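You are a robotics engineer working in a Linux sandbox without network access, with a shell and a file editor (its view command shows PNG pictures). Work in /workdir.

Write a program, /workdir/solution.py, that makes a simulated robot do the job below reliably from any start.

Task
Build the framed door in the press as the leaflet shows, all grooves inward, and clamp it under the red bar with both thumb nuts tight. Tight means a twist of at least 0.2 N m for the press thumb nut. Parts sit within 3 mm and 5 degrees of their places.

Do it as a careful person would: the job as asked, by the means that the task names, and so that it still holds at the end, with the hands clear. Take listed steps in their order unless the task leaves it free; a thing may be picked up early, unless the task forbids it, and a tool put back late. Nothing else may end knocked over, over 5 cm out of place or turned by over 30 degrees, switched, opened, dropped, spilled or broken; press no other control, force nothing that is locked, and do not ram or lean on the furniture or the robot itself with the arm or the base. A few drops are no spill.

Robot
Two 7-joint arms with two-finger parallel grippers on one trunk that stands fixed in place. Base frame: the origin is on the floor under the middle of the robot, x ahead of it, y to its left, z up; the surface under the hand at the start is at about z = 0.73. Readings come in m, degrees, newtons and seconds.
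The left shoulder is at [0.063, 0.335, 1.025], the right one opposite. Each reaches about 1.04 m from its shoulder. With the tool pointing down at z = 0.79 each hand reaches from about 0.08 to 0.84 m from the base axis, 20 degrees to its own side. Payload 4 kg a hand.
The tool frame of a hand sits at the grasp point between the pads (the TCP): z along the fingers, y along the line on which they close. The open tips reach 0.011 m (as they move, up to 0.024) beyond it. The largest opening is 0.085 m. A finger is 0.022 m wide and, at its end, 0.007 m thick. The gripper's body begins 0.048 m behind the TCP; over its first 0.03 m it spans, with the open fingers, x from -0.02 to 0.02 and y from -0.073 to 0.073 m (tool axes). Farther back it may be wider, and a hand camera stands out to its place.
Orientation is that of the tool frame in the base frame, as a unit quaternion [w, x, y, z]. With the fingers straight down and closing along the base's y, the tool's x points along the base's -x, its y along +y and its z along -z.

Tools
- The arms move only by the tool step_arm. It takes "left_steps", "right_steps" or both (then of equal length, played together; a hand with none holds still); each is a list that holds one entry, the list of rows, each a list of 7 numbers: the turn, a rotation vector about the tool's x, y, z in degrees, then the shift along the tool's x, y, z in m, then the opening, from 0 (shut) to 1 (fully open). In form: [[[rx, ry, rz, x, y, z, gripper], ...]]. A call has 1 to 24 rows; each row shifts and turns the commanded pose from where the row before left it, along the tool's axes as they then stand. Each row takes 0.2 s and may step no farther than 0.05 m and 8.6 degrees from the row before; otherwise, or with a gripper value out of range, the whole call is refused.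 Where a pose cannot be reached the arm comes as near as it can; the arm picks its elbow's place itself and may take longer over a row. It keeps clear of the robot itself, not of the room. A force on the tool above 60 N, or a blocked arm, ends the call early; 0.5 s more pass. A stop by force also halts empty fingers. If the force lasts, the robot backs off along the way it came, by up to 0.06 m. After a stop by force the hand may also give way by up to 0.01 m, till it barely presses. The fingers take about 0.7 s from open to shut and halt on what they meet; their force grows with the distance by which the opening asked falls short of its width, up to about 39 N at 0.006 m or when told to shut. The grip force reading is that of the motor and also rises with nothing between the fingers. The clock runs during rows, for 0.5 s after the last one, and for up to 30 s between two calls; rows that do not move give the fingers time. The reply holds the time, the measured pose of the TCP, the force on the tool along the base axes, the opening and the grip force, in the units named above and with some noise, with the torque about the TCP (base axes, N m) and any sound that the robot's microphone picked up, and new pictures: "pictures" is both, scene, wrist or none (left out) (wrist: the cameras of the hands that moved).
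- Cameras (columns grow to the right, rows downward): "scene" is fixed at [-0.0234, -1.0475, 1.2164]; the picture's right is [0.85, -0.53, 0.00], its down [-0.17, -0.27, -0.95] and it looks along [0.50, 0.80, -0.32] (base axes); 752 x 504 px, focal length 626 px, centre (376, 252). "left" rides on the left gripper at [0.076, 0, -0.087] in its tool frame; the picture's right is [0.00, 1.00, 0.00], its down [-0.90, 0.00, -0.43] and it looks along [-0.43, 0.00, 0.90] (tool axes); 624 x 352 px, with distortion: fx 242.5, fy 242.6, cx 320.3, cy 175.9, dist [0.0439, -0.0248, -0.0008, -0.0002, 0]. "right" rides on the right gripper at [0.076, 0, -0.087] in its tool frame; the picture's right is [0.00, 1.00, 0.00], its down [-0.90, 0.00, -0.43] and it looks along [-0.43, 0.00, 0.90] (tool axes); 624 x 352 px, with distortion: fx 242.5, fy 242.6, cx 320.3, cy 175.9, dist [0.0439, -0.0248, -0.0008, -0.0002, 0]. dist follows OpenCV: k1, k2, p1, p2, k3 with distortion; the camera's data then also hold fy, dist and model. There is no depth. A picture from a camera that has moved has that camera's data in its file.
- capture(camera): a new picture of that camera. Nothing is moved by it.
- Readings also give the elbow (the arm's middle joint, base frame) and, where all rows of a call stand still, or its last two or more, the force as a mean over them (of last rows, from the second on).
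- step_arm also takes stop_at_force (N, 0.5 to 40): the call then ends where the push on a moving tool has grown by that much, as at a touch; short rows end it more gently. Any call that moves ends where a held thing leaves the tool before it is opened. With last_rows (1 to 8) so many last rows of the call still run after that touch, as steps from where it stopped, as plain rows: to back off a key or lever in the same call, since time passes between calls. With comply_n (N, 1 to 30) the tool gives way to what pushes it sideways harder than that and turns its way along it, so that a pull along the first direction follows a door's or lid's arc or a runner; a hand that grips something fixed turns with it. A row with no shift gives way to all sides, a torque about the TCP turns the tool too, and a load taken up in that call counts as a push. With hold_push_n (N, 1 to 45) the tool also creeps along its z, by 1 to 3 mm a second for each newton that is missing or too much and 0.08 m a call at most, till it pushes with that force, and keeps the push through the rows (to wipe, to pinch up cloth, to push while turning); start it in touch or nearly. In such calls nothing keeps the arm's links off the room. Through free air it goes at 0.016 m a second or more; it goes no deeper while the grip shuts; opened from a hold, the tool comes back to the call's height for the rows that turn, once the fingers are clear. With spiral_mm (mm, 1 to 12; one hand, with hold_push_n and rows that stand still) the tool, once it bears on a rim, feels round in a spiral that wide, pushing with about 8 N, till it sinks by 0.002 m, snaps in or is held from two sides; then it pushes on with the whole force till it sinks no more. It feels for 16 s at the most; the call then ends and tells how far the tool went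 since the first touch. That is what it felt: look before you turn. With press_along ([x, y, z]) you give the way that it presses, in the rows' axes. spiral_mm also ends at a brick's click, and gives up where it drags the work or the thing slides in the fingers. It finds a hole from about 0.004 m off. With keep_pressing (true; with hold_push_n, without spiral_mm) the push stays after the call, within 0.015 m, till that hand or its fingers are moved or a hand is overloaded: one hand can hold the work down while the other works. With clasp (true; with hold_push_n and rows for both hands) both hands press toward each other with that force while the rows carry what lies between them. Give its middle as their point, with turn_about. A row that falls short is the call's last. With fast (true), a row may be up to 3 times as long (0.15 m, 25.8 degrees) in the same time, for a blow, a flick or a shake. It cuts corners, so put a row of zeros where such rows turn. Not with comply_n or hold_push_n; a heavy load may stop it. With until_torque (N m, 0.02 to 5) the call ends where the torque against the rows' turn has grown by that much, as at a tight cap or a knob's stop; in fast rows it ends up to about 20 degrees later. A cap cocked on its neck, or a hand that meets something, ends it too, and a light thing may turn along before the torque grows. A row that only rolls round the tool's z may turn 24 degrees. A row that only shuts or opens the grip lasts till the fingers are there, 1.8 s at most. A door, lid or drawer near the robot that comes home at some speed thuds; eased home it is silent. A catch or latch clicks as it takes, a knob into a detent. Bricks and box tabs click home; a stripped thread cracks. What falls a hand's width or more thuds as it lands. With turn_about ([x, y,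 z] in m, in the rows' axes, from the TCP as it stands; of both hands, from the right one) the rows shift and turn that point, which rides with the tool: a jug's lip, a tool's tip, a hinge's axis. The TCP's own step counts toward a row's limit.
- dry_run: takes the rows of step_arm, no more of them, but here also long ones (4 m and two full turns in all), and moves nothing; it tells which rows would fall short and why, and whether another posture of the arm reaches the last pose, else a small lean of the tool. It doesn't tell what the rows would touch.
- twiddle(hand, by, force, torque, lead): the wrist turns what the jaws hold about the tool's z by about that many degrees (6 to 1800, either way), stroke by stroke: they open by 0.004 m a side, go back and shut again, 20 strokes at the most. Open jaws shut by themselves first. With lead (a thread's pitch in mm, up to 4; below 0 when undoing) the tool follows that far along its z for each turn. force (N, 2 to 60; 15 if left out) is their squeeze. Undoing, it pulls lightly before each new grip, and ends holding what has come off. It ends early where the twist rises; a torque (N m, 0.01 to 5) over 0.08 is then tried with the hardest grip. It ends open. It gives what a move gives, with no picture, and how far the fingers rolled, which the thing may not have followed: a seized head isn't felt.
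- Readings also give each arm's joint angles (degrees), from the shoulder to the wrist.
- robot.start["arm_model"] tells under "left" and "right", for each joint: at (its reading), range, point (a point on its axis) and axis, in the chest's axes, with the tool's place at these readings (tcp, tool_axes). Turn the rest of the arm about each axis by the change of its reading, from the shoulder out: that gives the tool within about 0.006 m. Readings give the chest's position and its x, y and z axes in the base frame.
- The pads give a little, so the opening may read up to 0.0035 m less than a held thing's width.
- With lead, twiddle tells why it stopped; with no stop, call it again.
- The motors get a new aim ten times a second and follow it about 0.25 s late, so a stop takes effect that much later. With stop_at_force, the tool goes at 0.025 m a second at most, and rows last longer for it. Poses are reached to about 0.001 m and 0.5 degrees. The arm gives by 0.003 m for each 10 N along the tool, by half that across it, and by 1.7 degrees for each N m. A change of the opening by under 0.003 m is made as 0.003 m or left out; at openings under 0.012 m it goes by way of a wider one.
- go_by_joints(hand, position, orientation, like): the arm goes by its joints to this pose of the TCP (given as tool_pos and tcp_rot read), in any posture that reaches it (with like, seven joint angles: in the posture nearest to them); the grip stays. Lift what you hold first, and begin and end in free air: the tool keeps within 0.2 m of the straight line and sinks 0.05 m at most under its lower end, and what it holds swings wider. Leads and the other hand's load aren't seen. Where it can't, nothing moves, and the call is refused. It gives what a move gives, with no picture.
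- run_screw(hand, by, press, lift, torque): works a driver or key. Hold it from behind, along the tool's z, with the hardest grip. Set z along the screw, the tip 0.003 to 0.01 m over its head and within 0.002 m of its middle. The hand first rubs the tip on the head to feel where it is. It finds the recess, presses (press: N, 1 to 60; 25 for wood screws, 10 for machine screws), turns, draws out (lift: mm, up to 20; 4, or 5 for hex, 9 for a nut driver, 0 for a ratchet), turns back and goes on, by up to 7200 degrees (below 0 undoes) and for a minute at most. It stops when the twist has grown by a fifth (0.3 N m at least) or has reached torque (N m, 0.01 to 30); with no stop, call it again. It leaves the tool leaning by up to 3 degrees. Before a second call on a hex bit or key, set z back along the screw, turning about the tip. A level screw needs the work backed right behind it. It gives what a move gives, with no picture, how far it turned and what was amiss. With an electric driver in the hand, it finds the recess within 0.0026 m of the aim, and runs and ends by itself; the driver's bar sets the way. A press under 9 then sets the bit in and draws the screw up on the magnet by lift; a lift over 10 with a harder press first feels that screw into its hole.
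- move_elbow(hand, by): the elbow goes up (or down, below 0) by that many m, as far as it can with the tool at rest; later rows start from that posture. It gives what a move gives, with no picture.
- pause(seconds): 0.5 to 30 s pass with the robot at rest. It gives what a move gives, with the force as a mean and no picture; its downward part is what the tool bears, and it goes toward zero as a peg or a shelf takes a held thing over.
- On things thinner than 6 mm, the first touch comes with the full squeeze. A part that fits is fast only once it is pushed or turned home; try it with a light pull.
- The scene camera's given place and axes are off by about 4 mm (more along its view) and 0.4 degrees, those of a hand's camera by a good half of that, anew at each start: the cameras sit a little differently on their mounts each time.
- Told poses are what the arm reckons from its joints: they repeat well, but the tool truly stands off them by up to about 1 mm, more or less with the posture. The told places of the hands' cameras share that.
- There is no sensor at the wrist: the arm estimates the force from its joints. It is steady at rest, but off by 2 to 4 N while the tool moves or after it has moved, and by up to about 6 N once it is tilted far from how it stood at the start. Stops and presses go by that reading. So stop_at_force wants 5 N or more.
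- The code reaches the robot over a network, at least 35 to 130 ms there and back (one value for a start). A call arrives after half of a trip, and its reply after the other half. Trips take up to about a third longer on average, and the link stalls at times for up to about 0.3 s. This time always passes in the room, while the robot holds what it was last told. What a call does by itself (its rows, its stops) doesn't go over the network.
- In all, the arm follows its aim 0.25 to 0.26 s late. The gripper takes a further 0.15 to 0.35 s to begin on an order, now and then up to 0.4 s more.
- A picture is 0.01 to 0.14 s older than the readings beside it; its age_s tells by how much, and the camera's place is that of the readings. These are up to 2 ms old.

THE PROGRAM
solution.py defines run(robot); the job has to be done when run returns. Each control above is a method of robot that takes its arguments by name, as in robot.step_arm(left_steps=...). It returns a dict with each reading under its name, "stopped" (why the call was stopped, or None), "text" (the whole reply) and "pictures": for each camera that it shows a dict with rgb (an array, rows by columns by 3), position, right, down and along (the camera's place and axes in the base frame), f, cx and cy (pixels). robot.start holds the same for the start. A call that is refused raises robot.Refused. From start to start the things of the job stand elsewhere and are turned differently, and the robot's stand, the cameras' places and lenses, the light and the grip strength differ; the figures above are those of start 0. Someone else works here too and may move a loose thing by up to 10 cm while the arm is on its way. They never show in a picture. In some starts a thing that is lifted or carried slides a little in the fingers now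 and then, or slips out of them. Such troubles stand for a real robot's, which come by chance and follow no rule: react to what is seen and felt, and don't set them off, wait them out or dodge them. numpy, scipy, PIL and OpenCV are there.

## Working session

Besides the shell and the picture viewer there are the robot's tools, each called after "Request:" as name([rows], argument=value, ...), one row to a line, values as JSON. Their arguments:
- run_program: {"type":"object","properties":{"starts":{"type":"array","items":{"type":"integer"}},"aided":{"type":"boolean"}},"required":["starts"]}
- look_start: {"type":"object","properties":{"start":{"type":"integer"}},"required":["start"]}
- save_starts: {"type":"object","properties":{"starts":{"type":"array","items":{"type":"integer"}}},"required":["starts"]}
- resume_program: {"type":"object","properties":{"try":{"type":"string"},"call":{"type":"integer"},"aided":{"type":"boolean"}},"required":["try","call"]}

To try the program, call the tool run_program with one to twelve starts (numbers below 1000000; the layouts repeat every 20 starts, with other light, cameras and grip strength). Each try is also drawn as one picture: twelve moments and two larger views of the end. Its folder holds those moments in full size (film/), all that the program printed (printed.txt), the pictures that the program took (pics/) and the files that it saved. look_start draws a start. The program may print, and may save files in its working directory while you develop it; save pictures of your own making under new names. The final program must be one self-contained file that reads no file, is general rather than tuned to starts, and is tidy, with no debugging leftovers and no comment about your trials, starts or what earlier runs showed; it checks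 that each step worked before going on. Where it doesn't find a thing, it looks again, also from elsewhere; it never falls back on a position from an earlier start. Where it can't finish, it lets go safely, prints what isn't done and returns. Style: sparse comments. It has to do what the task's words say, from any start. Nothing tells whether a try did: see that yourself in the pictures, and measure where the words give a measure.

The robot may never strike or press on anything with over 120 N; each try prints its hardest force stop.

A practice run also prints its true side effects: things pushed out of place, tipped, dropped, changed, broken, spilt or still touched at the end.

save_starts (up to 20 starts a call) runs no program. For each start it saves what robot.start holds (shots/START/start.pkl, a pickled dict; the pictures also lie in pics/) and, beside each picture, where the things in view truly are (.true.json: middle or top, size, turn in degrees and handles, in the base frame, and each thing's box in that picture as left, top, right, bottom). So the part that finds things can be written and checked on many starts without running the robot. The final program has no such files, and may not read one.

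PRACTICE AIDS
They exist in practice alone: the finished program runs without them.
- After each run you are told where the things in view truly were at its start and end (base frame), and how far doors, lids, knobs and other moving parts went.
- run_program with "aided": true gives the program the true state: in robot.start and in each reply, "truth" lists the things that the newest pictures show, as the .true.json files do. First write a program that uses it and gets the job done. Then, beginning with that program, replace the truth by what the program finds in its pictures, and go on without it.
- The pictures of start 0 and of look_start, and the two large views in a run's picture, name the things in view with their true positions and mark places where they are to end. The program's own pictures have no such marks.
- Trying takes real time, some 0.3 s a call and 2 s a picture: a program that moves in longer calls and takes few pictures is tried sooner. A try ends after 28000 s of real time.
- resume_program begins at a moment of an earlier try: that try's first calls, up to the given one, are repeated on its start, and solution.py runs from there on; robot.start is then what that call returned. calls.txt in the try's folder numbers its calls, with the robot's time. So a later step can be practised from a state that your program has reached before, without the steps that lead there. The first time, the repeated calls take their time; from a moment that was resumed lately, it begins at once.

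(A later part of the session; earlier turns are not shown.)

```bash
cd /workdir && ls && wc -l src/*.py xlog.py
```

```text
before.txt
build.py
dev.py
dev0.py
ex.py
fake.py
lg.py
mapd.py
nt.sh
o1.txt
o2.txt
p.out
par.sh
pics
press.pkl
runs
sheet.py
shots
solution.py
src
src_bak1
src_bak2
start0
sv.py
t1.py
t10.py
t11.py
t12.py
t13.py
t14.py
t15.py
t16.py
t17.py
t18.py
t19.py
t2.py
t20.py
t21.py
t22.py
t23.py
t24.py
t25.py
t26.py
t3.py
t4.py
t5.py
t6.py
t7.py
t8.py
t9.py
tj.py
tr.py
ts.py
tt.py
v
x1.py
x2.py
x3.py
xlog.py
   87 src/a_base.py
   86 src/b1_shapes.py
  124 src/b2_parts.py
  173 src/c_view.py
  166 src/d_search.py
  164 src/e_space.py
  186 src/f_arm.py
  246 src/g_bench.py
  172 src/h_plan.py
   28 src/i_steps.py
  255 src/j_hands.py
  200 src/k_job.py
   61 xlog.py
 1948 total
```

```bash
cd /workdir && cat src/a_base.py src/b1_shapes.py src/b2_parts.py
```

```text
"""Builds the framed door in the press and clamps it under the red bar."""
import heapq
import itertools

import cv2
import numpy as np
from scipy import ndimage
from scipy.sparse.csgraph import dijkstra
from scipy.spatial import cKDTree
from scipy.spatial.transform import Rotation

EX, EY, EZ = np.eye(3)
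HANDS = ("left", "right")


class Trouble(Exception):
    """A step did not work."""


# ---------------------------------------------------------------- geometry

def frame(rot=np.eye(3), pos=(0, 0, 0)):
    pose = np.eye(4)
    pose[:3, :3], pose[:3, 3] = rot, pos
    return pose


def shift(x=0.0, y=0.0, z=0.0):
    return frame(pos=(x, y, z))


def turn(axis, degrees):
    return frame(cv2.Rodrigues(np.radians(degrees) * np.asarray(axis, float))[0])


def level(x, y, z, yaw):
    return shift(x, y, z) @ turn(EZ, yaw)


def twist(d):
    """Pose from a shift (m) and a rotation vector (degrees)."""
    return frame(cv2.Rodrigues(np.radians(np.asarray(d[3:6], float)))[0], d[:3])


def untwist(pose):
    return np.r_[pose[:3, 3], np.degrees(Rotation.from_matrix(pose[:3, :3]).as_rotvec())]


def inv(pose):
    return frame(pose[:3, :3].T, -pose[:3, :3].T @ pose[:3, 3])


def place(pose, points):
    return np.asarray(points, float) @ pose[:3, :3].T + pose[:3, 3]


def moved(pose, by):
    return frame(pose[:3, :3], pose[:3, 3] + by)


def yaw_of(pose):
    return np.degrees(np.arctan2(pose[1, 0], pose[0, 0]))


def wrap(angle, period=360.0):
    return (angle + period / 2) % period - period / 2


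def unit(v):
    return v / np.maximum(np.linalg.norm(v, axis=-1, keepdims=True), 1e-12)


def downward(pos, azimuth, lean=0.0):
    """Tool pose with the fingers down, the camera toward azimuth and the wrist leant toward the camera."""
    (ca, cl), (sa, sl) = np.cos(np.radians([azimuth, lean])), np.sin(np.radians([azimuth, lean]))
    return frame([[ca * cl, sa, -ca * sl], [sa * cl, -ca, -sa * sl], [-sl, 0, -cl]], pos)


def blend(a, b, s):
    d = untwist(inv(a) @ b)
    return a @ twist(d * s)


def tip_reach(gap):
    """How far the finger tips reach beyond the TCP."""
    return np.sqrt(0.057 ** 2 - (gap / 2 - 0.005) ** 2) - 0.0327


# ---------------------------------------------------------------- shapes

class Shape:
    """A thing's edge samples (point, tangent, two face normals, weight), solid boxes and spots of its colour."""

    def __init__(self, tone=None):
        self.tone = tone
        self.rows, self.boxes, self.rods, self.spots = [], [], [], []

    def edge(self, a, b, n1, n2, weight=1.0):
        a, b = np.array(a, float), np.array(b, float)
        length = round(float(np.linalg.norm(b - a)), 3)
        count = int(np.clip(length / 0.0015, 3, 16 + length / 0.012))
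        for s in np.linspace(0, 1, count + 2)[1:-1]:
            self.rows.append(np.r_[a + s * (b - a), unit(b - a), n1, n2, weight])

    def solid(self, lo, hi):
        self.boxes.append((np.array(lo, float), np.array(hi, float)))

    def prism(self, outline, axis, lo, hi, soft=None):
        """Convex outline (anticlockwise about axis) drawn out along axis; edges at z = soft count little."""
        def point(uv, w):
            return np.roll([uv[0], uv[1], w], (axis + 1) % 3)

        def add(a, b, n1, n2):
            on_ground = soft is not None and max(a[2], b[2]) < soft + 1e-6
            self.edge(a, b, n1, n2, 0.3 if on_ground else 1.0)

        outline = np.array(outline, float)
        sides = unit(np.roll(outline, -1, 0) - outline)
        normals = [point((s[1], -s[0]), 0) for s in sides]
        for i, uv in enumerate(outline):
            following = outline[(i + 1) % len(outline)]
            add(point(uv, lo), point(uv, hi), normals[i - 1], normals[i])
            for w, sign in ((lo, -1), (hi, 1)):
                add(point(uv, w), point(following, w), normals[i], point((0, 0), sign))
        self.solid(point(outline.min(0), lo), point(outline.max(0), hi))

    def block(self, lo, hi, soft=None):
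        self.prism([(lo[0], lo[1]), (hi[0], lo[1]), (hi[0], hi[1]), (lo[0], hi[1])], 2, lo[2], hi[2], soft)

    def chain(self, points, normal):
            self.edge(a, b, normal, normal)

    def opening(self, x0, x1, half, z, up=1):
        self.chain([(x0, -half, z), (x1, -half, z), (x1, half, z), (x0, half, z), (x0, -half, z)], EZ * up)

    def ring(self, x, y, z, radius, up=1, convex=False, count=24):
        for a in np.linspace(0, 2 * np.pi, count, endpoint=False):
            out = np.array([np.cos(a), np.sin(a), 0])
            self.rows.append(np.r_[(x, y, z) + radius * out, np.cross(EZ, out), EZ * up,
                                   out if convex else EZ * up, 1.0])

    def rod(self, x, y, z0, z1, radius):
        self.rods.append((np.linspace((x, y, z0), (x, y, z1), min(int((z1 - z0) / 0.0012), 14))[1:-1], radius))
        self.solid((x - radius * 0.7, y - radius * 0.7, z0), (x + radius * 0.7, y + radius * 0.7, z1))

    def done(self):
        self.rows, self.spots = np.array(self.rows), np.array(self.spots, float)
        self.lo = np.min([b[0] for b in self.boxes], 0)
        self.hi = np.max([b[1] for b in self.boxes], 0)
        return self

    def flat_points(self, eye, focal):
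        """Points of the broad face that eye sees, at least 3 pixels in from its edges."""
        if self.rods:
            return np.zeros((0, 3))
        distance = np.linalg.norm(eye)
        pixel = distance / focal / np.maximum(np.sqrt(1 - (eye / distance) ** 2), 0.1)
        half = self.hi - 0.002 - 3 * pixel
        if min(half[0], half[2]) < 0 or abs(eye[1]) < 0.3 * distance:
            return np.zeros((0, 3))
        return np.array(list(itertools.product(np.linspace(-1, 1, 5) * half[0], [np.sign(eye[1]) * self.hi[1]], np.linspace(-1, 1, 16) * half[2])))

    def samples(self, eye):
        """All edge samples; rods add their outlines as seen from eye."""
        rows = [self.rows]
        for axis, radius in self.rods:
            toward = unit((eye - axis[0]) * (1, 1, 0))
            for side in (-1, 1):
                rim = axis + side * radius * np.cross(EZ, toward)
                rows.append(np.c_[rim, np.tile(np.r_[EZ, toward, toward, 1.0], (len(rim), 1))])
        return np.vstack(rows)


# Sizes in m. Each part's x runs along its length, y through its thickness.
BASE_H, GUIDE_H = 0.018, 0.0254
POST_U, POST_H, STUD_H = 0.178, 0.190, 0.228
STILE_H, RAIL_H, TENON_H, PANEL_H, BAR_H, NUT_H = 0.045, 0.1, 0.038, 0.114, 0.022, 0.018
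MORTISE_U, RAIL_U, PANEL_SUNK = 0.127, 0.1275, 0.008
HOLDER_H, STAND_H, SLOT_FLOOR = 0.018, 0.024, 0.006


def press_shape():
    s = Shape("blue")
    s.block((-0.1997, -0.0497, -BASE_H), (0.1997, 0.0497, 0), soft=-BASE_H)
    h = GUIDE_H
    for a in (-1, 1):
        for b in (-1, 1):
            outline = [(b * y, z) for y, z in ((0.0093, 0), (0.0321, 0), (0.0321, h), (0.0121, h), (0.0093, h - 0.003))]
            s.prism(outline[::b], 0, *sorted((a * 0.065, a * 0.135)), soft=0)
            s.spots += [(a * u, b * 0.022, h) for u in (0.072, 0.086, 0.114, 0.128)]
        outline = [(z, a * x) for x, z in ((0.1502, 0), (0.1653, 0), (0.1653, h), (0.1533, h), (0.1502, h - 0.003))]
        s.prism(outline[::-a], 1, -0.02, 0.02, soft=0)
        s.rod(a * POST_U, 0, 0.03, POST_H, 0.008)
        s.rod(a * POST_U, 0, POST_H, STUD_H - 0.004, 0.004)
        s.ring(a * POST_U, 0, POST_H, 0.008, convex=True)
    return s.done()


def box_shape(tone, length, width, height, counts):
    s = Shape(tone)
    half = np.array([length, width, height]) / 2
    s.block(-half, half, soft=-half[2])
    s.spots = list(itertools.product(*(np.linspace(-h, h, 2 * n + 1)[1::2] for h, n in zip(half, counts))))
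    return s


def stile_shape(up):
    s = box_shape("wood", 0.3, 0.018, STILE_H, (12, 1, 2))
    for x0, x1, half in ((0.1159, 0.1381, 0.00415), (-0.1381, -0.1159, 0.00415), (-0.1129, 0.1129, 0.0033)):
        s.opening(x0, x1, half, up * STILE_H / 2, up)
    return s.done()


def rail_shape():
    """The groove is on the +x side."""
    s = box_shape("wood", 0.045, 0.018, RAIL_H, (3, 1, 4))
    x, g = 0.0225, 0.0034
    s.rows = [r for r in s.rows if r[0] < x - 1e-6 or abs(r[1]) > g]
    for up in (-1, 1):
        z = up * RAIL_H / 2
        s.opening(-0.0106, 0.0116, 0.00415, z, up)
        s.chain([(x, -g, z), (x - 0.008, -g, z), (x - 0.008, g, z), (x, g, z)], EZ * up)
        s.edge((x, up * g, -RAIL_H / 2), (x, up * g, RAIL_H / 2), EX, EX)
    return s.done()


def tenon_shape():
    s = Shape("dark wood")
    half, cut, rise = np.array([0.011, 0.004, TENON_H / 2]), 0.0014, 0.0024
    corners = [np.array(c) for c in ((1, -1, 1), (1, 1, 1), (-1, 1, 1), (-1, -1, 1))]
    faces = [EX, EY, -EX, -EY]
    for i, up in itertools.product(range(4), (-1, 1)):
        ends = [corners[j % 4] * (1, 1, up) for j in (i, i + 1)]
        foot, top = [e * (half - (0, 0, rise)) for e in ends], [e * (half - (cut, cut, 0)) for e in ends]
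        slope, before = (unit(faces[j] * rise + EZ * up * cut) for j in (i, i - 1))
        s.edge(*foot, faces[i], slope)
        s.edge(*top, slope, EZ * up)
        s.edge(foot[0], top[0], slope, before, 0.3)
        if up > 0:
            s.edge(foot[0], foot[0] * (1, 1, -1), faces[i], faces[i - 1])
    s.solid(-half + (0, 0, rise), half - (0, 0, rise))
    s.solid(-half + (cut, cut, 0), half - (cut, cut, 0))
    s.spots = list(itertools.product((-0.007, 0, 0.007), [0], (-0.003, 0.007, 0.015)))
    return s.done()


def bar_shape():
    s = box_shape("red", 0.3955, 0.0296, BAR_H, (9, 2, 1))
    for a, up in itertools.product((-1, 1), (-1, 1)):
        s.ring(a * POST_U, 0, up * BAR_H / 2, 0.0049, up)
    return s.done()


def nut_shape():
    """A knurled head on a narrow collar."""
    s, top, neck = Shape("brass"), NUT_H / 2, NUT_H / 2 - 0.0113
    for z0, z1, radius in ((neck, top, 0.0129), (-top, neck, 0.0075)):
        s.rod(0, 0, z0, z1, radius)
        s.ring(0, 0, z0, radius, -1, convex=True, count=36)
    s.ring(0, 0, top, 0.0129, convex=True, count=36)
    for up, (x, y) in ((1, (0.0122, 0.0055)), (-1, (0.0055, 0.0122))):
        s.ring(0, 0, up * top, 0.0043, up)
        s.solid((-x, -y, neck), (x, y, top))
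    s.spots = [(0.0085 * np.cos(a), 0.0085 * np.sin(a), 0.004) for a in np.arange(8) * np.pi / 4]
    done = s.done()
    done.lo, done.hi = -np.array([0.013, 0.013, top]), np.array([0.013, 0.013, top])
    return done


def holder_shape():
    """The block that the tenons stand in, with its two wide pockets on the +y side."""
    s = box_shape("wood", 0.2, 0.09, HOLDER_H, (6, 3, 1))
    for a in (-1, 1):
        x0, x1, y0, y1, z = a * 0.045 - 0.0235, a * 0.045 + 0.0235, 0.0135, 0.0335, HOLDER_H / 2
        s.chain([(x0, y0, z), (x1, y0, z), (x1, y1, z), (x0, y1, z), (x0, y0, z)], EZ)
    return s.done()


def leaflet_shape():
    """The leaning board; its foot runs along x and it leans toward +y."""
    s = Shape("white")
    top = np.array([0, 0.09, 0.29])
    left, right = EX * -0.21, EX * 0.21
    s.chain([left, right, right + top, left + top, left], unit(np.cross(EX, top)))
    for k in np.arange(12) / 12:
        s.solid(left + top * k, right + top * (k + 1 / 12) + EY * 0.004)
    s.spots = [left * a + top * k for a in np.linspace(-0.95, 0.95, 10) for k in (0.02, 0.33)]
    return s.done()


LOWER_STILE, UPPER_STILE = stile_shape(1), stile_shape(-1)
PRESS, RAIL, TENON, BAR, NUT = press_shape(), rail_shape(), tenon_shape(), bar_shape(), nut_shape()
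PANEL = box_shape("wood", 0.224, 0.006, PANEL_H, (9, 1, 4)).done()
STAND = box_shape("wood", 0.15, 0.07, STAND_H, (6, 2, 1)).done()
HOLDER, LEAFLET = holder_shape(), leaflet_shape()
```

```bash
cd /workdir && cat src/c_view.py src/d_search.py
```

```text
# ---------------------------------------------------------------- pictures

MOUNT = frame(np.array([[0, -0.9026, -0.4305], [1, 0, 0], [0, -0.4305, 0.9026]]), (0.076, 0, -0.087))


class View:
    """A picture with its lens, the told camera pose and the pixels that the fingers hide."""

    def __init__(self, name, picture, gap=None):
        self.name = name
        self.rgb = np.asarray(picture["rgb"], np.float32)
        self.height, self.width = self.rgb.shape[:2]
        u, _, vt = np.linalg.svd(np.c_[picture["right"], picture["down"], picture["along"]])
        self.told = frame(u @ vt, picture["position"])
        self.pose = self.told
        self.focal = np.array([picture["f"], picture.get("fy", picture["f"])], float)
        self.centre = np.array([picture["cx"], picture["cy"]], float) - 0.5
        self.dist = np.array(picture.get("dist", np.zeros(5)), float)
        self.cast, self.tones, self.screens = (0.0, 0.0), {}, []
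        self.clear = np.ones((self.height, self.width), np.uint8)
        if gap is not None:
            self.mask_fingers(gap)

    def mask_fingers(self, gap):
        g, tip = gap / 2, tip_reach(gap)
        pad = [(x, g + y, tip + z) for x in (-0.012, 0.012)
               for y, z in ((-0.0005, 0.001), (0.008, 0.001), (0.018, -0.039), (-0.0005, -0.039))]
        link = [(x, y, z) for x in (-0.012, 0.019)
                for y, z in ((g + 0.003, tip - 0.038), (g + 0.034, tip - 0.043), (0.066, -0.066), (0.009, -0.075))]
        for side, points in itertools.product((-1, 1), (pad, link)):
            outline = self.pixels(place(inv(MOUNT), np.array(points) * (1, side, 1)))
            cv2.fillConvexPoly(self.clear, cv2.convexHull(np.round(outline).astype(np.int32)), 0)
        self.clear[-14:] = 0
        self.clear = cv2.erode(self.clear, np.ones((7, 7), np.uint8))

    def pixels(self, points):
        """Pixels of points given in the camera's frame."""
        xy = points[..., :2] / np.maximum(points[..., 2:], 1e-3)
        x, y = xy[..., 0], xy[..., 1]
        k1, k2, p1, p2, k3 = self.dist
        r2 = np.minimum(x * x + y * y, 2.8)
        gain = 1 + r2 * (k1 + r2 * (k2 + r2 * k3))
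        x, y = np.clip(x, -3, 3), np.clip(y, -3, 3)
        bent = np.stack([2 * p1 * x * y + p2 * (r2 + 2 * x * x), p1 * (r2 + 2 * y * y) + 2 * p2 * x * y], -1)
        return (xy * gain[..., None] + bent) * self.focal + self.centre

    def project(self, points):
        return self.pixels(place(inv(self.pose), points))

    def rays(self, pixels):
        pixels = np.asarray(pixels, float)
        ray = np.concatenate([(pixels - self.centre) / self.focal, np.ones(pixels.shape[:-1] + (1,))], -1)
        for _ in range(8):
            ray[..., :2] += (pixels - self.pixels(ray)) / self.focal
        return ray @ self.pose[:3, :3].T

    def on_plane(self, pixels, z):
        ray, eye = self.rays(pixels), self.pose[:3, 3]
        return eye + ray * ((z - eye[2]) / np.minimum(ray[..., 2:], -1e-3))

    def shows(self, pixels, margin=4):
        u, v = np.round(pixels[..., 0]).astype(int), np.round(pixels[..., 1]).astype(int)
        inside = (u >= margin) & (u < self.width - margin) & (v >= margin) & (v < self.height - margin)
        return inside & (self.clear[np.clip(v, 0, self.height - 1), np.clip(u, 0, self.width - 1)] > 0)


def hidden(eye, points, things, halo=0.0):
    """Which points lie behind one of the (shape, pose) things, seen from eye, or far behind and within halo (rad) of it."""
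    out = np.zeros(len(points), bool)
    for shape, pose in things:
        back = inv(pose)
        start = place(back, eye)
        way = place(back, points) - start
        way[np.abs(way) < 1e-9] = 1e-9
        length = np.linalg.norm(way, axis=1)
        for lo, hi in shape.boxes:
            wider = halo * np.linalg.norm(np.clip(start, lo, hi) - start)
            for more, behind in ((-0.0004, 0.003), (wider, 0.03))[:1 + (halo > 0)]:
                a, b = (lo - more - start) / way, (hi + more - start) / way
                enter, leave = np.minimum(a, b).max(1), np.maximum(a, b).min(1)
                out |= (enter < leave) & (leave > 0) & ((1 - enter) * length > behind)
    return out


def visible(view, camera, shape, pose, others=()):
    """Indices of the samples that the view shows, with their pixels and the edge normals there."""
    relative = inv(camera) @ pose
    eye = inv(relative)[:3, 3]
    rows = shape.samples(eye)
    toward = unit(eye - rows[:, :3])
    facing = np.maximum((toward * rows[:, 6:9]).sum(1), (toward * rows[:, 9:12]).sum(1))
    points = place(relative, rows[:, :3])
    pixels = view.pixels(points)
    along = view.pixels(place(relative, rows[:, :3] + 1e-4 * rows[:, 3:6])) - pixels
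    squashed = np.linalg.norm(along, axis=1) < 0.25e-4 * view.focal[0] / np.maximum(points[:, 2], 1e-3)
    index = np.flatnonzero((facing > 0.03) & (points[:, 2] > 0.02) & view.shows(pixels) & ~squashed)
    for things, halo in (([(shape, pose), *view.screens], 0), (others, 3 / view.focal[0])):
        index = index[~hidden(camera[:3, 3], place(pose, rows[index, :3]), things, halo)] if len(index) else index
    return index, pixels[index], unit(along[index])[:, ::-1] * (1, -1), rows[index, 12]


def edge_profile(view, pixels, normals, radius):
    """Colour change per pixel across the edge, in half-pixel steps out to radius."""
    offsets = np.arange(-2 * int(radius + 2.5), 2 * int(radius + 2.5) + 1) / 2
    line = pixels[:, None] + normals[:, None] * offsets[:, None]
    along = (normals[:, ::-1] * (1, -1))[:, None]
    colours = sum(cv2.remap(view.rgb, (line + s * along).astype(np.float32), None, cv2.INTER_CUBIC,
                            borderMode=cv2.BORDER_REPLICATE) for s in (-0.8, 0, 0.8)) / 3
    slope = ndimage.gaussian_filter1d(np.sqrt(np.maximum(colours, 0) + 40) * 26, 1.1, axis=1, order=1) * 2
    return offsets, np.linalg.norm(slope, axis=2)


def edge_offsets(view, pixels, normals, radius):
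    """Distance along each normal to the likeliest edge, and that edge's strength (0 where there is none)."""
    if not len(pixels):
        return np.zeros(0), np.zeros(0)
    offsets, strength = edge_profile(view, pixels, normals, radius)
    left, middle, right = strength[:, :-2], strength[:, 1:-1], strength[:, 2:]
    offsets = offsets[1:-1]
    peak = (middle >= left) & (middle > right) & (np.abs(offsets) <= radius)
    best = np.argmax(peak * np.sqrt(middle) * np.exp(-0.5 * (offsets / radius) ** 2 * 2), 1)
    a, b, c, found = (m[np.arange(len(best)), best] for m in (left, middle, right, peak))
    return offsets[best] + 0.25 * (a - c) / np.minimum(a - 2 * b + c, -1e-6) * found, b * found


class Fit:
    """Result of adjust: the values, their scatter, and per sight the share of samples that lie on an edge."""

    def __init__(self, values, scatter, seen, matched):
        self.values, self.scatter = values, scatter
        self.seen, self.matched = np.array(seen), np.array(matched)
        self.share = self.matched.sum() / max(self.seen.sum(), 1)


def adjust(sights, sigma, radii=(5, 3, 2, 1.5), others=(), start=None):
    """Fits values so that model edges meet picture edges.

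    sights(values) lists (view, camera pose, shape, pose); sigma is each value's leeway about zero.
    """
    sigma = np.asarray(sigma, float)
    values = np.zeros(len(sigma)) if start is None else np.array(start, float)
    steps = np.minimum(sigma, 1.0) * 1e-3

    def misses(x, matches):
        out = []
        for (view, camera, shape, pose), (index, target, normals, _) in zip(sights(x), matches):
            relative = inv(camera) @ pose
            points = shape.samples(inv(relative)[:3, 3])[index, :3]
            out.append(((view.pixels(place(relative, points)) - target) * normals).sum(1))
        return np.concatenate(out)

    for radius in radii:
        matches, current = [], sights(values)
        for view, camera, shape, pose in current:
            rest = [(s, p) for v, _, s, p in current if v is view and p is not pose]
            index, pixels, normals, weight = visible(view, camera, shape, pose, [*others, *rest])
            offset, strength = edge_offsets(view, pixels, normals, radius)
            trust = weight * np.clip((strength - 3) / 15, 0, 1)
            matches.append((index, pixels + normals * offset[:, None], normals, trust))
        trust = np.concatenate([m[3] for m in matches])
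        miss = misses(values, matches)
        slopes = np.array([(misses(values + d, matches) - miss) / d.sum() for d in np.diag(steps)]).T
        change = np.zeros(len(values))
        for scale in np.geomspace(radius, max(0.2 * radius, 0.35), 6):
            weight = trust / (1 + ((miss + slopes @ change) / scale) ** 2) ** 2 / 0.5 ** 2
            normal = slopes.T @ (slopes * weight[:, None]) + np.diag(sigma ** -2)
            change = -np.linalg.solve(normal, slopes.T @ (weight * miss) + values / sigma ** 2)
        values = values + change
    good = np.split((np.abs(miss + slopes @ change) < 0.8) & (trust > 0.03),
                    np.cumsum([len(m[0]) for m in matches])[:-1])
    return Fit(values, np.sqrt(np.diag(np.linalg.inv(normal))), [len(g) for g in good], [g.sum() for g in good])


# ---------------------------------------------------------------- finding things

def hues(view):
    light = np.log(cv2.GaussianBlur(view.rgb, (0, 0), 0.8) + 8)
    return light[..., 0] - light[..., 1], light[..., 1] - light[..., 2]


def bench_hue(view, z):
    """Red and yellow cast of the green bench in this camera."""
    grid = np.stack(np.meshgrid(np.arange(0.3, 0.75, 0.005), np.arange(-0.55, 0.45, 0.005), [z]), -1).reshape(-1, 3)
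    pixels = view.project(grid)
    u, v = np.round(pixels[view.shows(pixels)]).astype(int).T
    red, yellow = (h[v, u] for h in hues(view))
    warm = yellow > np.median(yellow) - 0.15
    green = warm & (red <= np.percentile(red[warm], 35))
    return np.median(red[green]), np.median(yellow[green])


def ramp(x, lo, hi):
    return np.clip((x - lo) / (hi - lo), 0, 1)


def tone_map(view, tone):
    """How well each pixel has the named colour, from 0 to 1."""
    if tone not in view.tones:
        red, yellow = (h - c for h, c in zip(hues(view), view.cast))
        match = {
            "wood": lambda: ramp(red, 0.09, 0.16) * ramp(red, 0.68, 0.58) * ramp(yellow, 0.58, 0.48) * ramp(yellow, -0.04, 0.02),
            "dark wood": lambda: ramp(red, 0.27, 0.36) * ramp(yellow, 0.08, 0.14) * ramp(yellow, 0.62, 0.5),
            "red": lambda: ramp(red, 0.45, 0.6) * ramp(yellow, 0.3, 0.2),
            "brass": lambda: ramp(yellow, 0.3, 0.42) * ramp(yellow - red, 0.03, 0.13),
            "blue": lambda: ramp(yellow, -0.14, -0.24),
            "white": lambda: ramp(red, 0.01, 0.05) * ramp(red, 0.22, 0.16) * ramp(yellow, 0.08, 0.03) * ramp(yellow, -0.2, -0.14),
            "green": lambda: ramp(red, 0.14, 0.1) * ramp(yellow, -0.16, -0.1),
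        }[tone]()
        view.tones[tone] = match.astype(np.float32)
    return view.tones[tone]


def tone_share(views, shape, pose, others=()):
    """Mean colour match of a thing's spots over the views that show them."""
    points, values = place(pose, shape.spots), []
    for view in views:
        pixels = view.project(points)
        u, v = np.round(pixels[view.shows(pixels) & ~hidden(view.pose[:3, 3], points, others)]).astype(int).T
        values += list(tone_map(view, shape.tone)[v, u])
    return np.mean(values) if values else 0.0


class Plan:
    """The views, laid onto level planes over a patch of the bench."""

    def __init__(self, views, lo, hi, cell):
        self.views, self.cell = views, cell
        self.xs, self.ys = (np.arange(a, b, cell) for a, b in zip(lo, hi))
        self.cache = {}

    def lookups(self, z):
        key = round(z, 3)
        if key not in self.cache:
            rough = np.stack(np.meshgrid(self.xs[0] + 4 * self.cell * np.arange(len(self.xs) // 4 + 2),
                                         self.ys[0] + 4 * self.cell * np.arange(len(self.ys) // 4 + 2),
                                         [z], indexing="ij"), -1)[:, :, 0]
            fine = np.stack(np.meshgrid(np.arange(len(self.ys)) / 4, np.arange(len(self.xs)) / 4), -1)
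            self.cache[key] = []
            for view in self.views:
                pixels = cv2.remap(view.project(rough).astype(np.float32), fine.astype(np.float32), None, cv2.INTER_LINEAR)
                seen = view.shows(pixels) & (view.pose[2, 3] > z + 0.04)
                if seen.any():
                    self.cache[key].append((view, pixels, seen))
        return self.cache[key]

    def mean(self, z, layer, unseen):
        total, count = unseen * 0.2, np.full((len(self.xs), len(self.ys)), 0.2, np.float32)
        for view, pixels, seen in self.lookups(z):
            total, count = total + layer(view, pixels) * seen, count + seen
        return (total / count).astype(np.float32)

    def tone(self, z, tone, unseen=0.6):
        return self.mean(z, lambda view, pixels: cv2.remap(tone_map(view, tone), pixels, None, cv2.INTER_LINEAR), unseen)

    def edges(self, z, bins):
        """Edge strength for each direction of the edge."""
        def layer(view, pixels):
            flat = cv2.remap(cv2.GaussianBlur(np.sqrt(view.rgb + 40) * 26, (0, 0), 0.6), pixels, None, cv2.INTER_LINEAR)
            gx, gy = (cv2.Sobel(flat, cv2.CV_32F, *d, scale=1 / 8) for d in ((0, 1), (1, 0)))
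            xx, xy, yy = (gx * gx).sum(2), (gx * gy).sum(2), (gy * gy).sum(2)
            power = xx + yy + 1e-6
            strength = ramp(np.sqrt(power), 2, 12)
            return np.array([strength * (0.5 + ((yy - xx) * np.cos(a) / 2 - xy * np.sin(a)) / power) ** 3
                             for a in np.arange(bins, dtype=np.float32) * 2 * np.pi / bins])
        return self.mean(z, layer, 0.25) * np.ones((bins, 1, 1), np.float32)


def candidates(views, shape, rest, lo, hi, yaws, count=4, cell=0.002, edge_z=None):
    """Likeliest poses of a thing that lies as rest does, shifted into the patch lo..hi and turned by one of yaws."""
    bins = 12
    points, tangents = place(rest, shape.rows[:, :3]), shape.rows[:, 3:6] @ rest[:3, :3].T
    edge_z = points[:, 2].max() if edge_z is None else edge_z
    keep = np.flatnonzero((np.abs(points[:, 2] - edge_z) < 0.0008) & (np.abs(tangents[:, 2]) < 0.1))
    keep = keep[np.linspace(0, len(keep) - 1, min(len(keep), 120)).astype(int)]
    points, tangents, spots = points[keep], tangents[keep], place(rest, shape.spots)
    pad = int(np.linalg.norm(np.r_[points, spots][:, :2], axis=1).max() / cell) + 2
    plan = Plan(views, np.array(lo) - pad * cell, np.array(hi) + pad * cell, cell)
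    tones = {z: plan.tone(z, shape.tone) for z in set(spots[:, 2].round(3))}
    edges = ndimage.gaussian_filter(plan.edges(edge_z, bins), (0, 0.6, 0.6))
    nx, ny = len(plan.xs) - 2 * pad, len(plan.ys) - 2 * pad
    best, best_yaw = np.zeros((nx, ny)), np.zeros((nx, ny))
    for yaw in yaws:
        spin = turn(EZ, yaw)
        cells = np.round(place(spin, spots)[:, :2] / cell).astype(int) + pad
        colour = sum(tones[z][i:i + nx, j:j + ny] for (i, j), z in zip(cells, spots[:, 2].round(3))) / len(spots)
        i, j = np.nonzero(colour > max(0.62, colour.max() - 0.3))
        cells = np.round(place(spin, points)[:, :2] / cell).astype(int) + pad
        heading = np.round((np.degrees(np.arctan2(tangents[:, 1], tangents[:, 0])) + yaw) / 180 * bins).astype(int) % bins
        score = edges[heading, i[:, None] + cells[:, 0], j[:, None] + cells[:, 1]].mean(1) * colour[i, j] ** 2
        better = score > best[i, j]
        best[i[better], j[better]], best_yaw[i[better], j[better]] = score[better], yaw
    i, j = np.nonzero((best > 0) & (best == ndimage.maximum_filter(best, 7)))
    order = np.argsort(-best[i, j])[:count]
    return [level(plan.xs[a + pad], plan.ys[b + pad], 0, best_yaw[a, b]) @ rest for a, b in zip(i[order], j[order])]


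def refine(views, shape, pose, others=(), leeway=(0.004, 0.004, 0.001, 0.01, 0.01, 4), radii=(4, 3, 2, 1.5)):
    """Edge fit of a pose; leeway is given along and about the base axes."""
    def at(x):
        return moved(shift(*pose[:3, 3]) @ twist([0, 0, 0, *x[3:]]) @ frame(pose[:3, :3]), x[:3])

    views = [v for v in views if len(visible(v, v.pose, shape, pose, others)[0]) > 8]
    if not views:
        return pose, Fit(np.zeros(6), np.array(leeway), [0], [0])
    fit = adjust(lambda x: [(v, v.pose, shape, at(x)) for v in views], leeway, radii, others)
    return at(fit.values), fit


def edge_tensor(view):
    """Per pixel, the squares and the product of the x and y parts of an edge's normal, scaled by its strength up to 1."""
    if "edges" not in view.tones:
        light = cv2.GaussianBlur(np.sqrt(view.rgb + 40) * 26, (0, 0), 0.7)
        gx, gy = (cv2.Sobel(light, cv2.CV_32F, *d, scale=1 / 8) for d in ((1, 0), (0, 1)))
        tensor = np.stack([(gx * gx).sum(2), 2 * (gx * gy).sum(2), (gy * gy).sum(2)], -1)
        power = tensor[..., :1] + tensor[..., 2:] + 1e-6
        view.tones["edges"] = cv2.GaussianBlur(tensor * ramp(np.sqrt(power), 2, 12) / power * view.clear[..., None], (0, 0), 0.9)
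    return view.tones["edges"]


def pose_scores(views, shape, poses, usual, others=()):
    """For poses near the usual one: how well the outline meets edges in the pictures while the flat faces meet none."""
    poses, score, total = np.array(poses, np.float32), np.zeros(len(poses)), 30
    for view in views:
        eye, relative = place(inv(usual), view.pose[:3, 3]), inv(view.pose).astype(np.float32) @ poses
        index, _, normals, weight = visible(view, view.pose, shape, usual, others)
        keep = np.unique(np.linspace(0, len(index) - 1, min(len(index), 110)).astype(int))
        (nx, ny), flat = normals[keep].T, shape.flat_points(eye, view.focal[0])
        flat = flat[~hidden(view.pose[:3, 3], place(usual, flat), [*others, *view.screens], 3 / view.focal[0])]
        points = np.r_[shape.samples(eye)[index[keep], :3], flat].astype(np.float32)
        weights = np.r_[np.c_[nx * nx - 0.3, nx * ny, ny * ny - 0.3] * weight[keep, None], np.tile([-FLAT, 0, -FLAT], (len(flat), 1))]
        if len(keep):
            pixels = view.pixels(np.einsum("pij,sj->psi", relative[:, :3, :3], points) + relative[:, None, :3, 3])
            score += (cv2.remap(edge_tensor(view), pixels.astype(np.float32), None, cv2.INTER_LINEAR) * weights).sum((1, 2))
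            total += len(keep)
    return score / total


FLAT = 1.0
```

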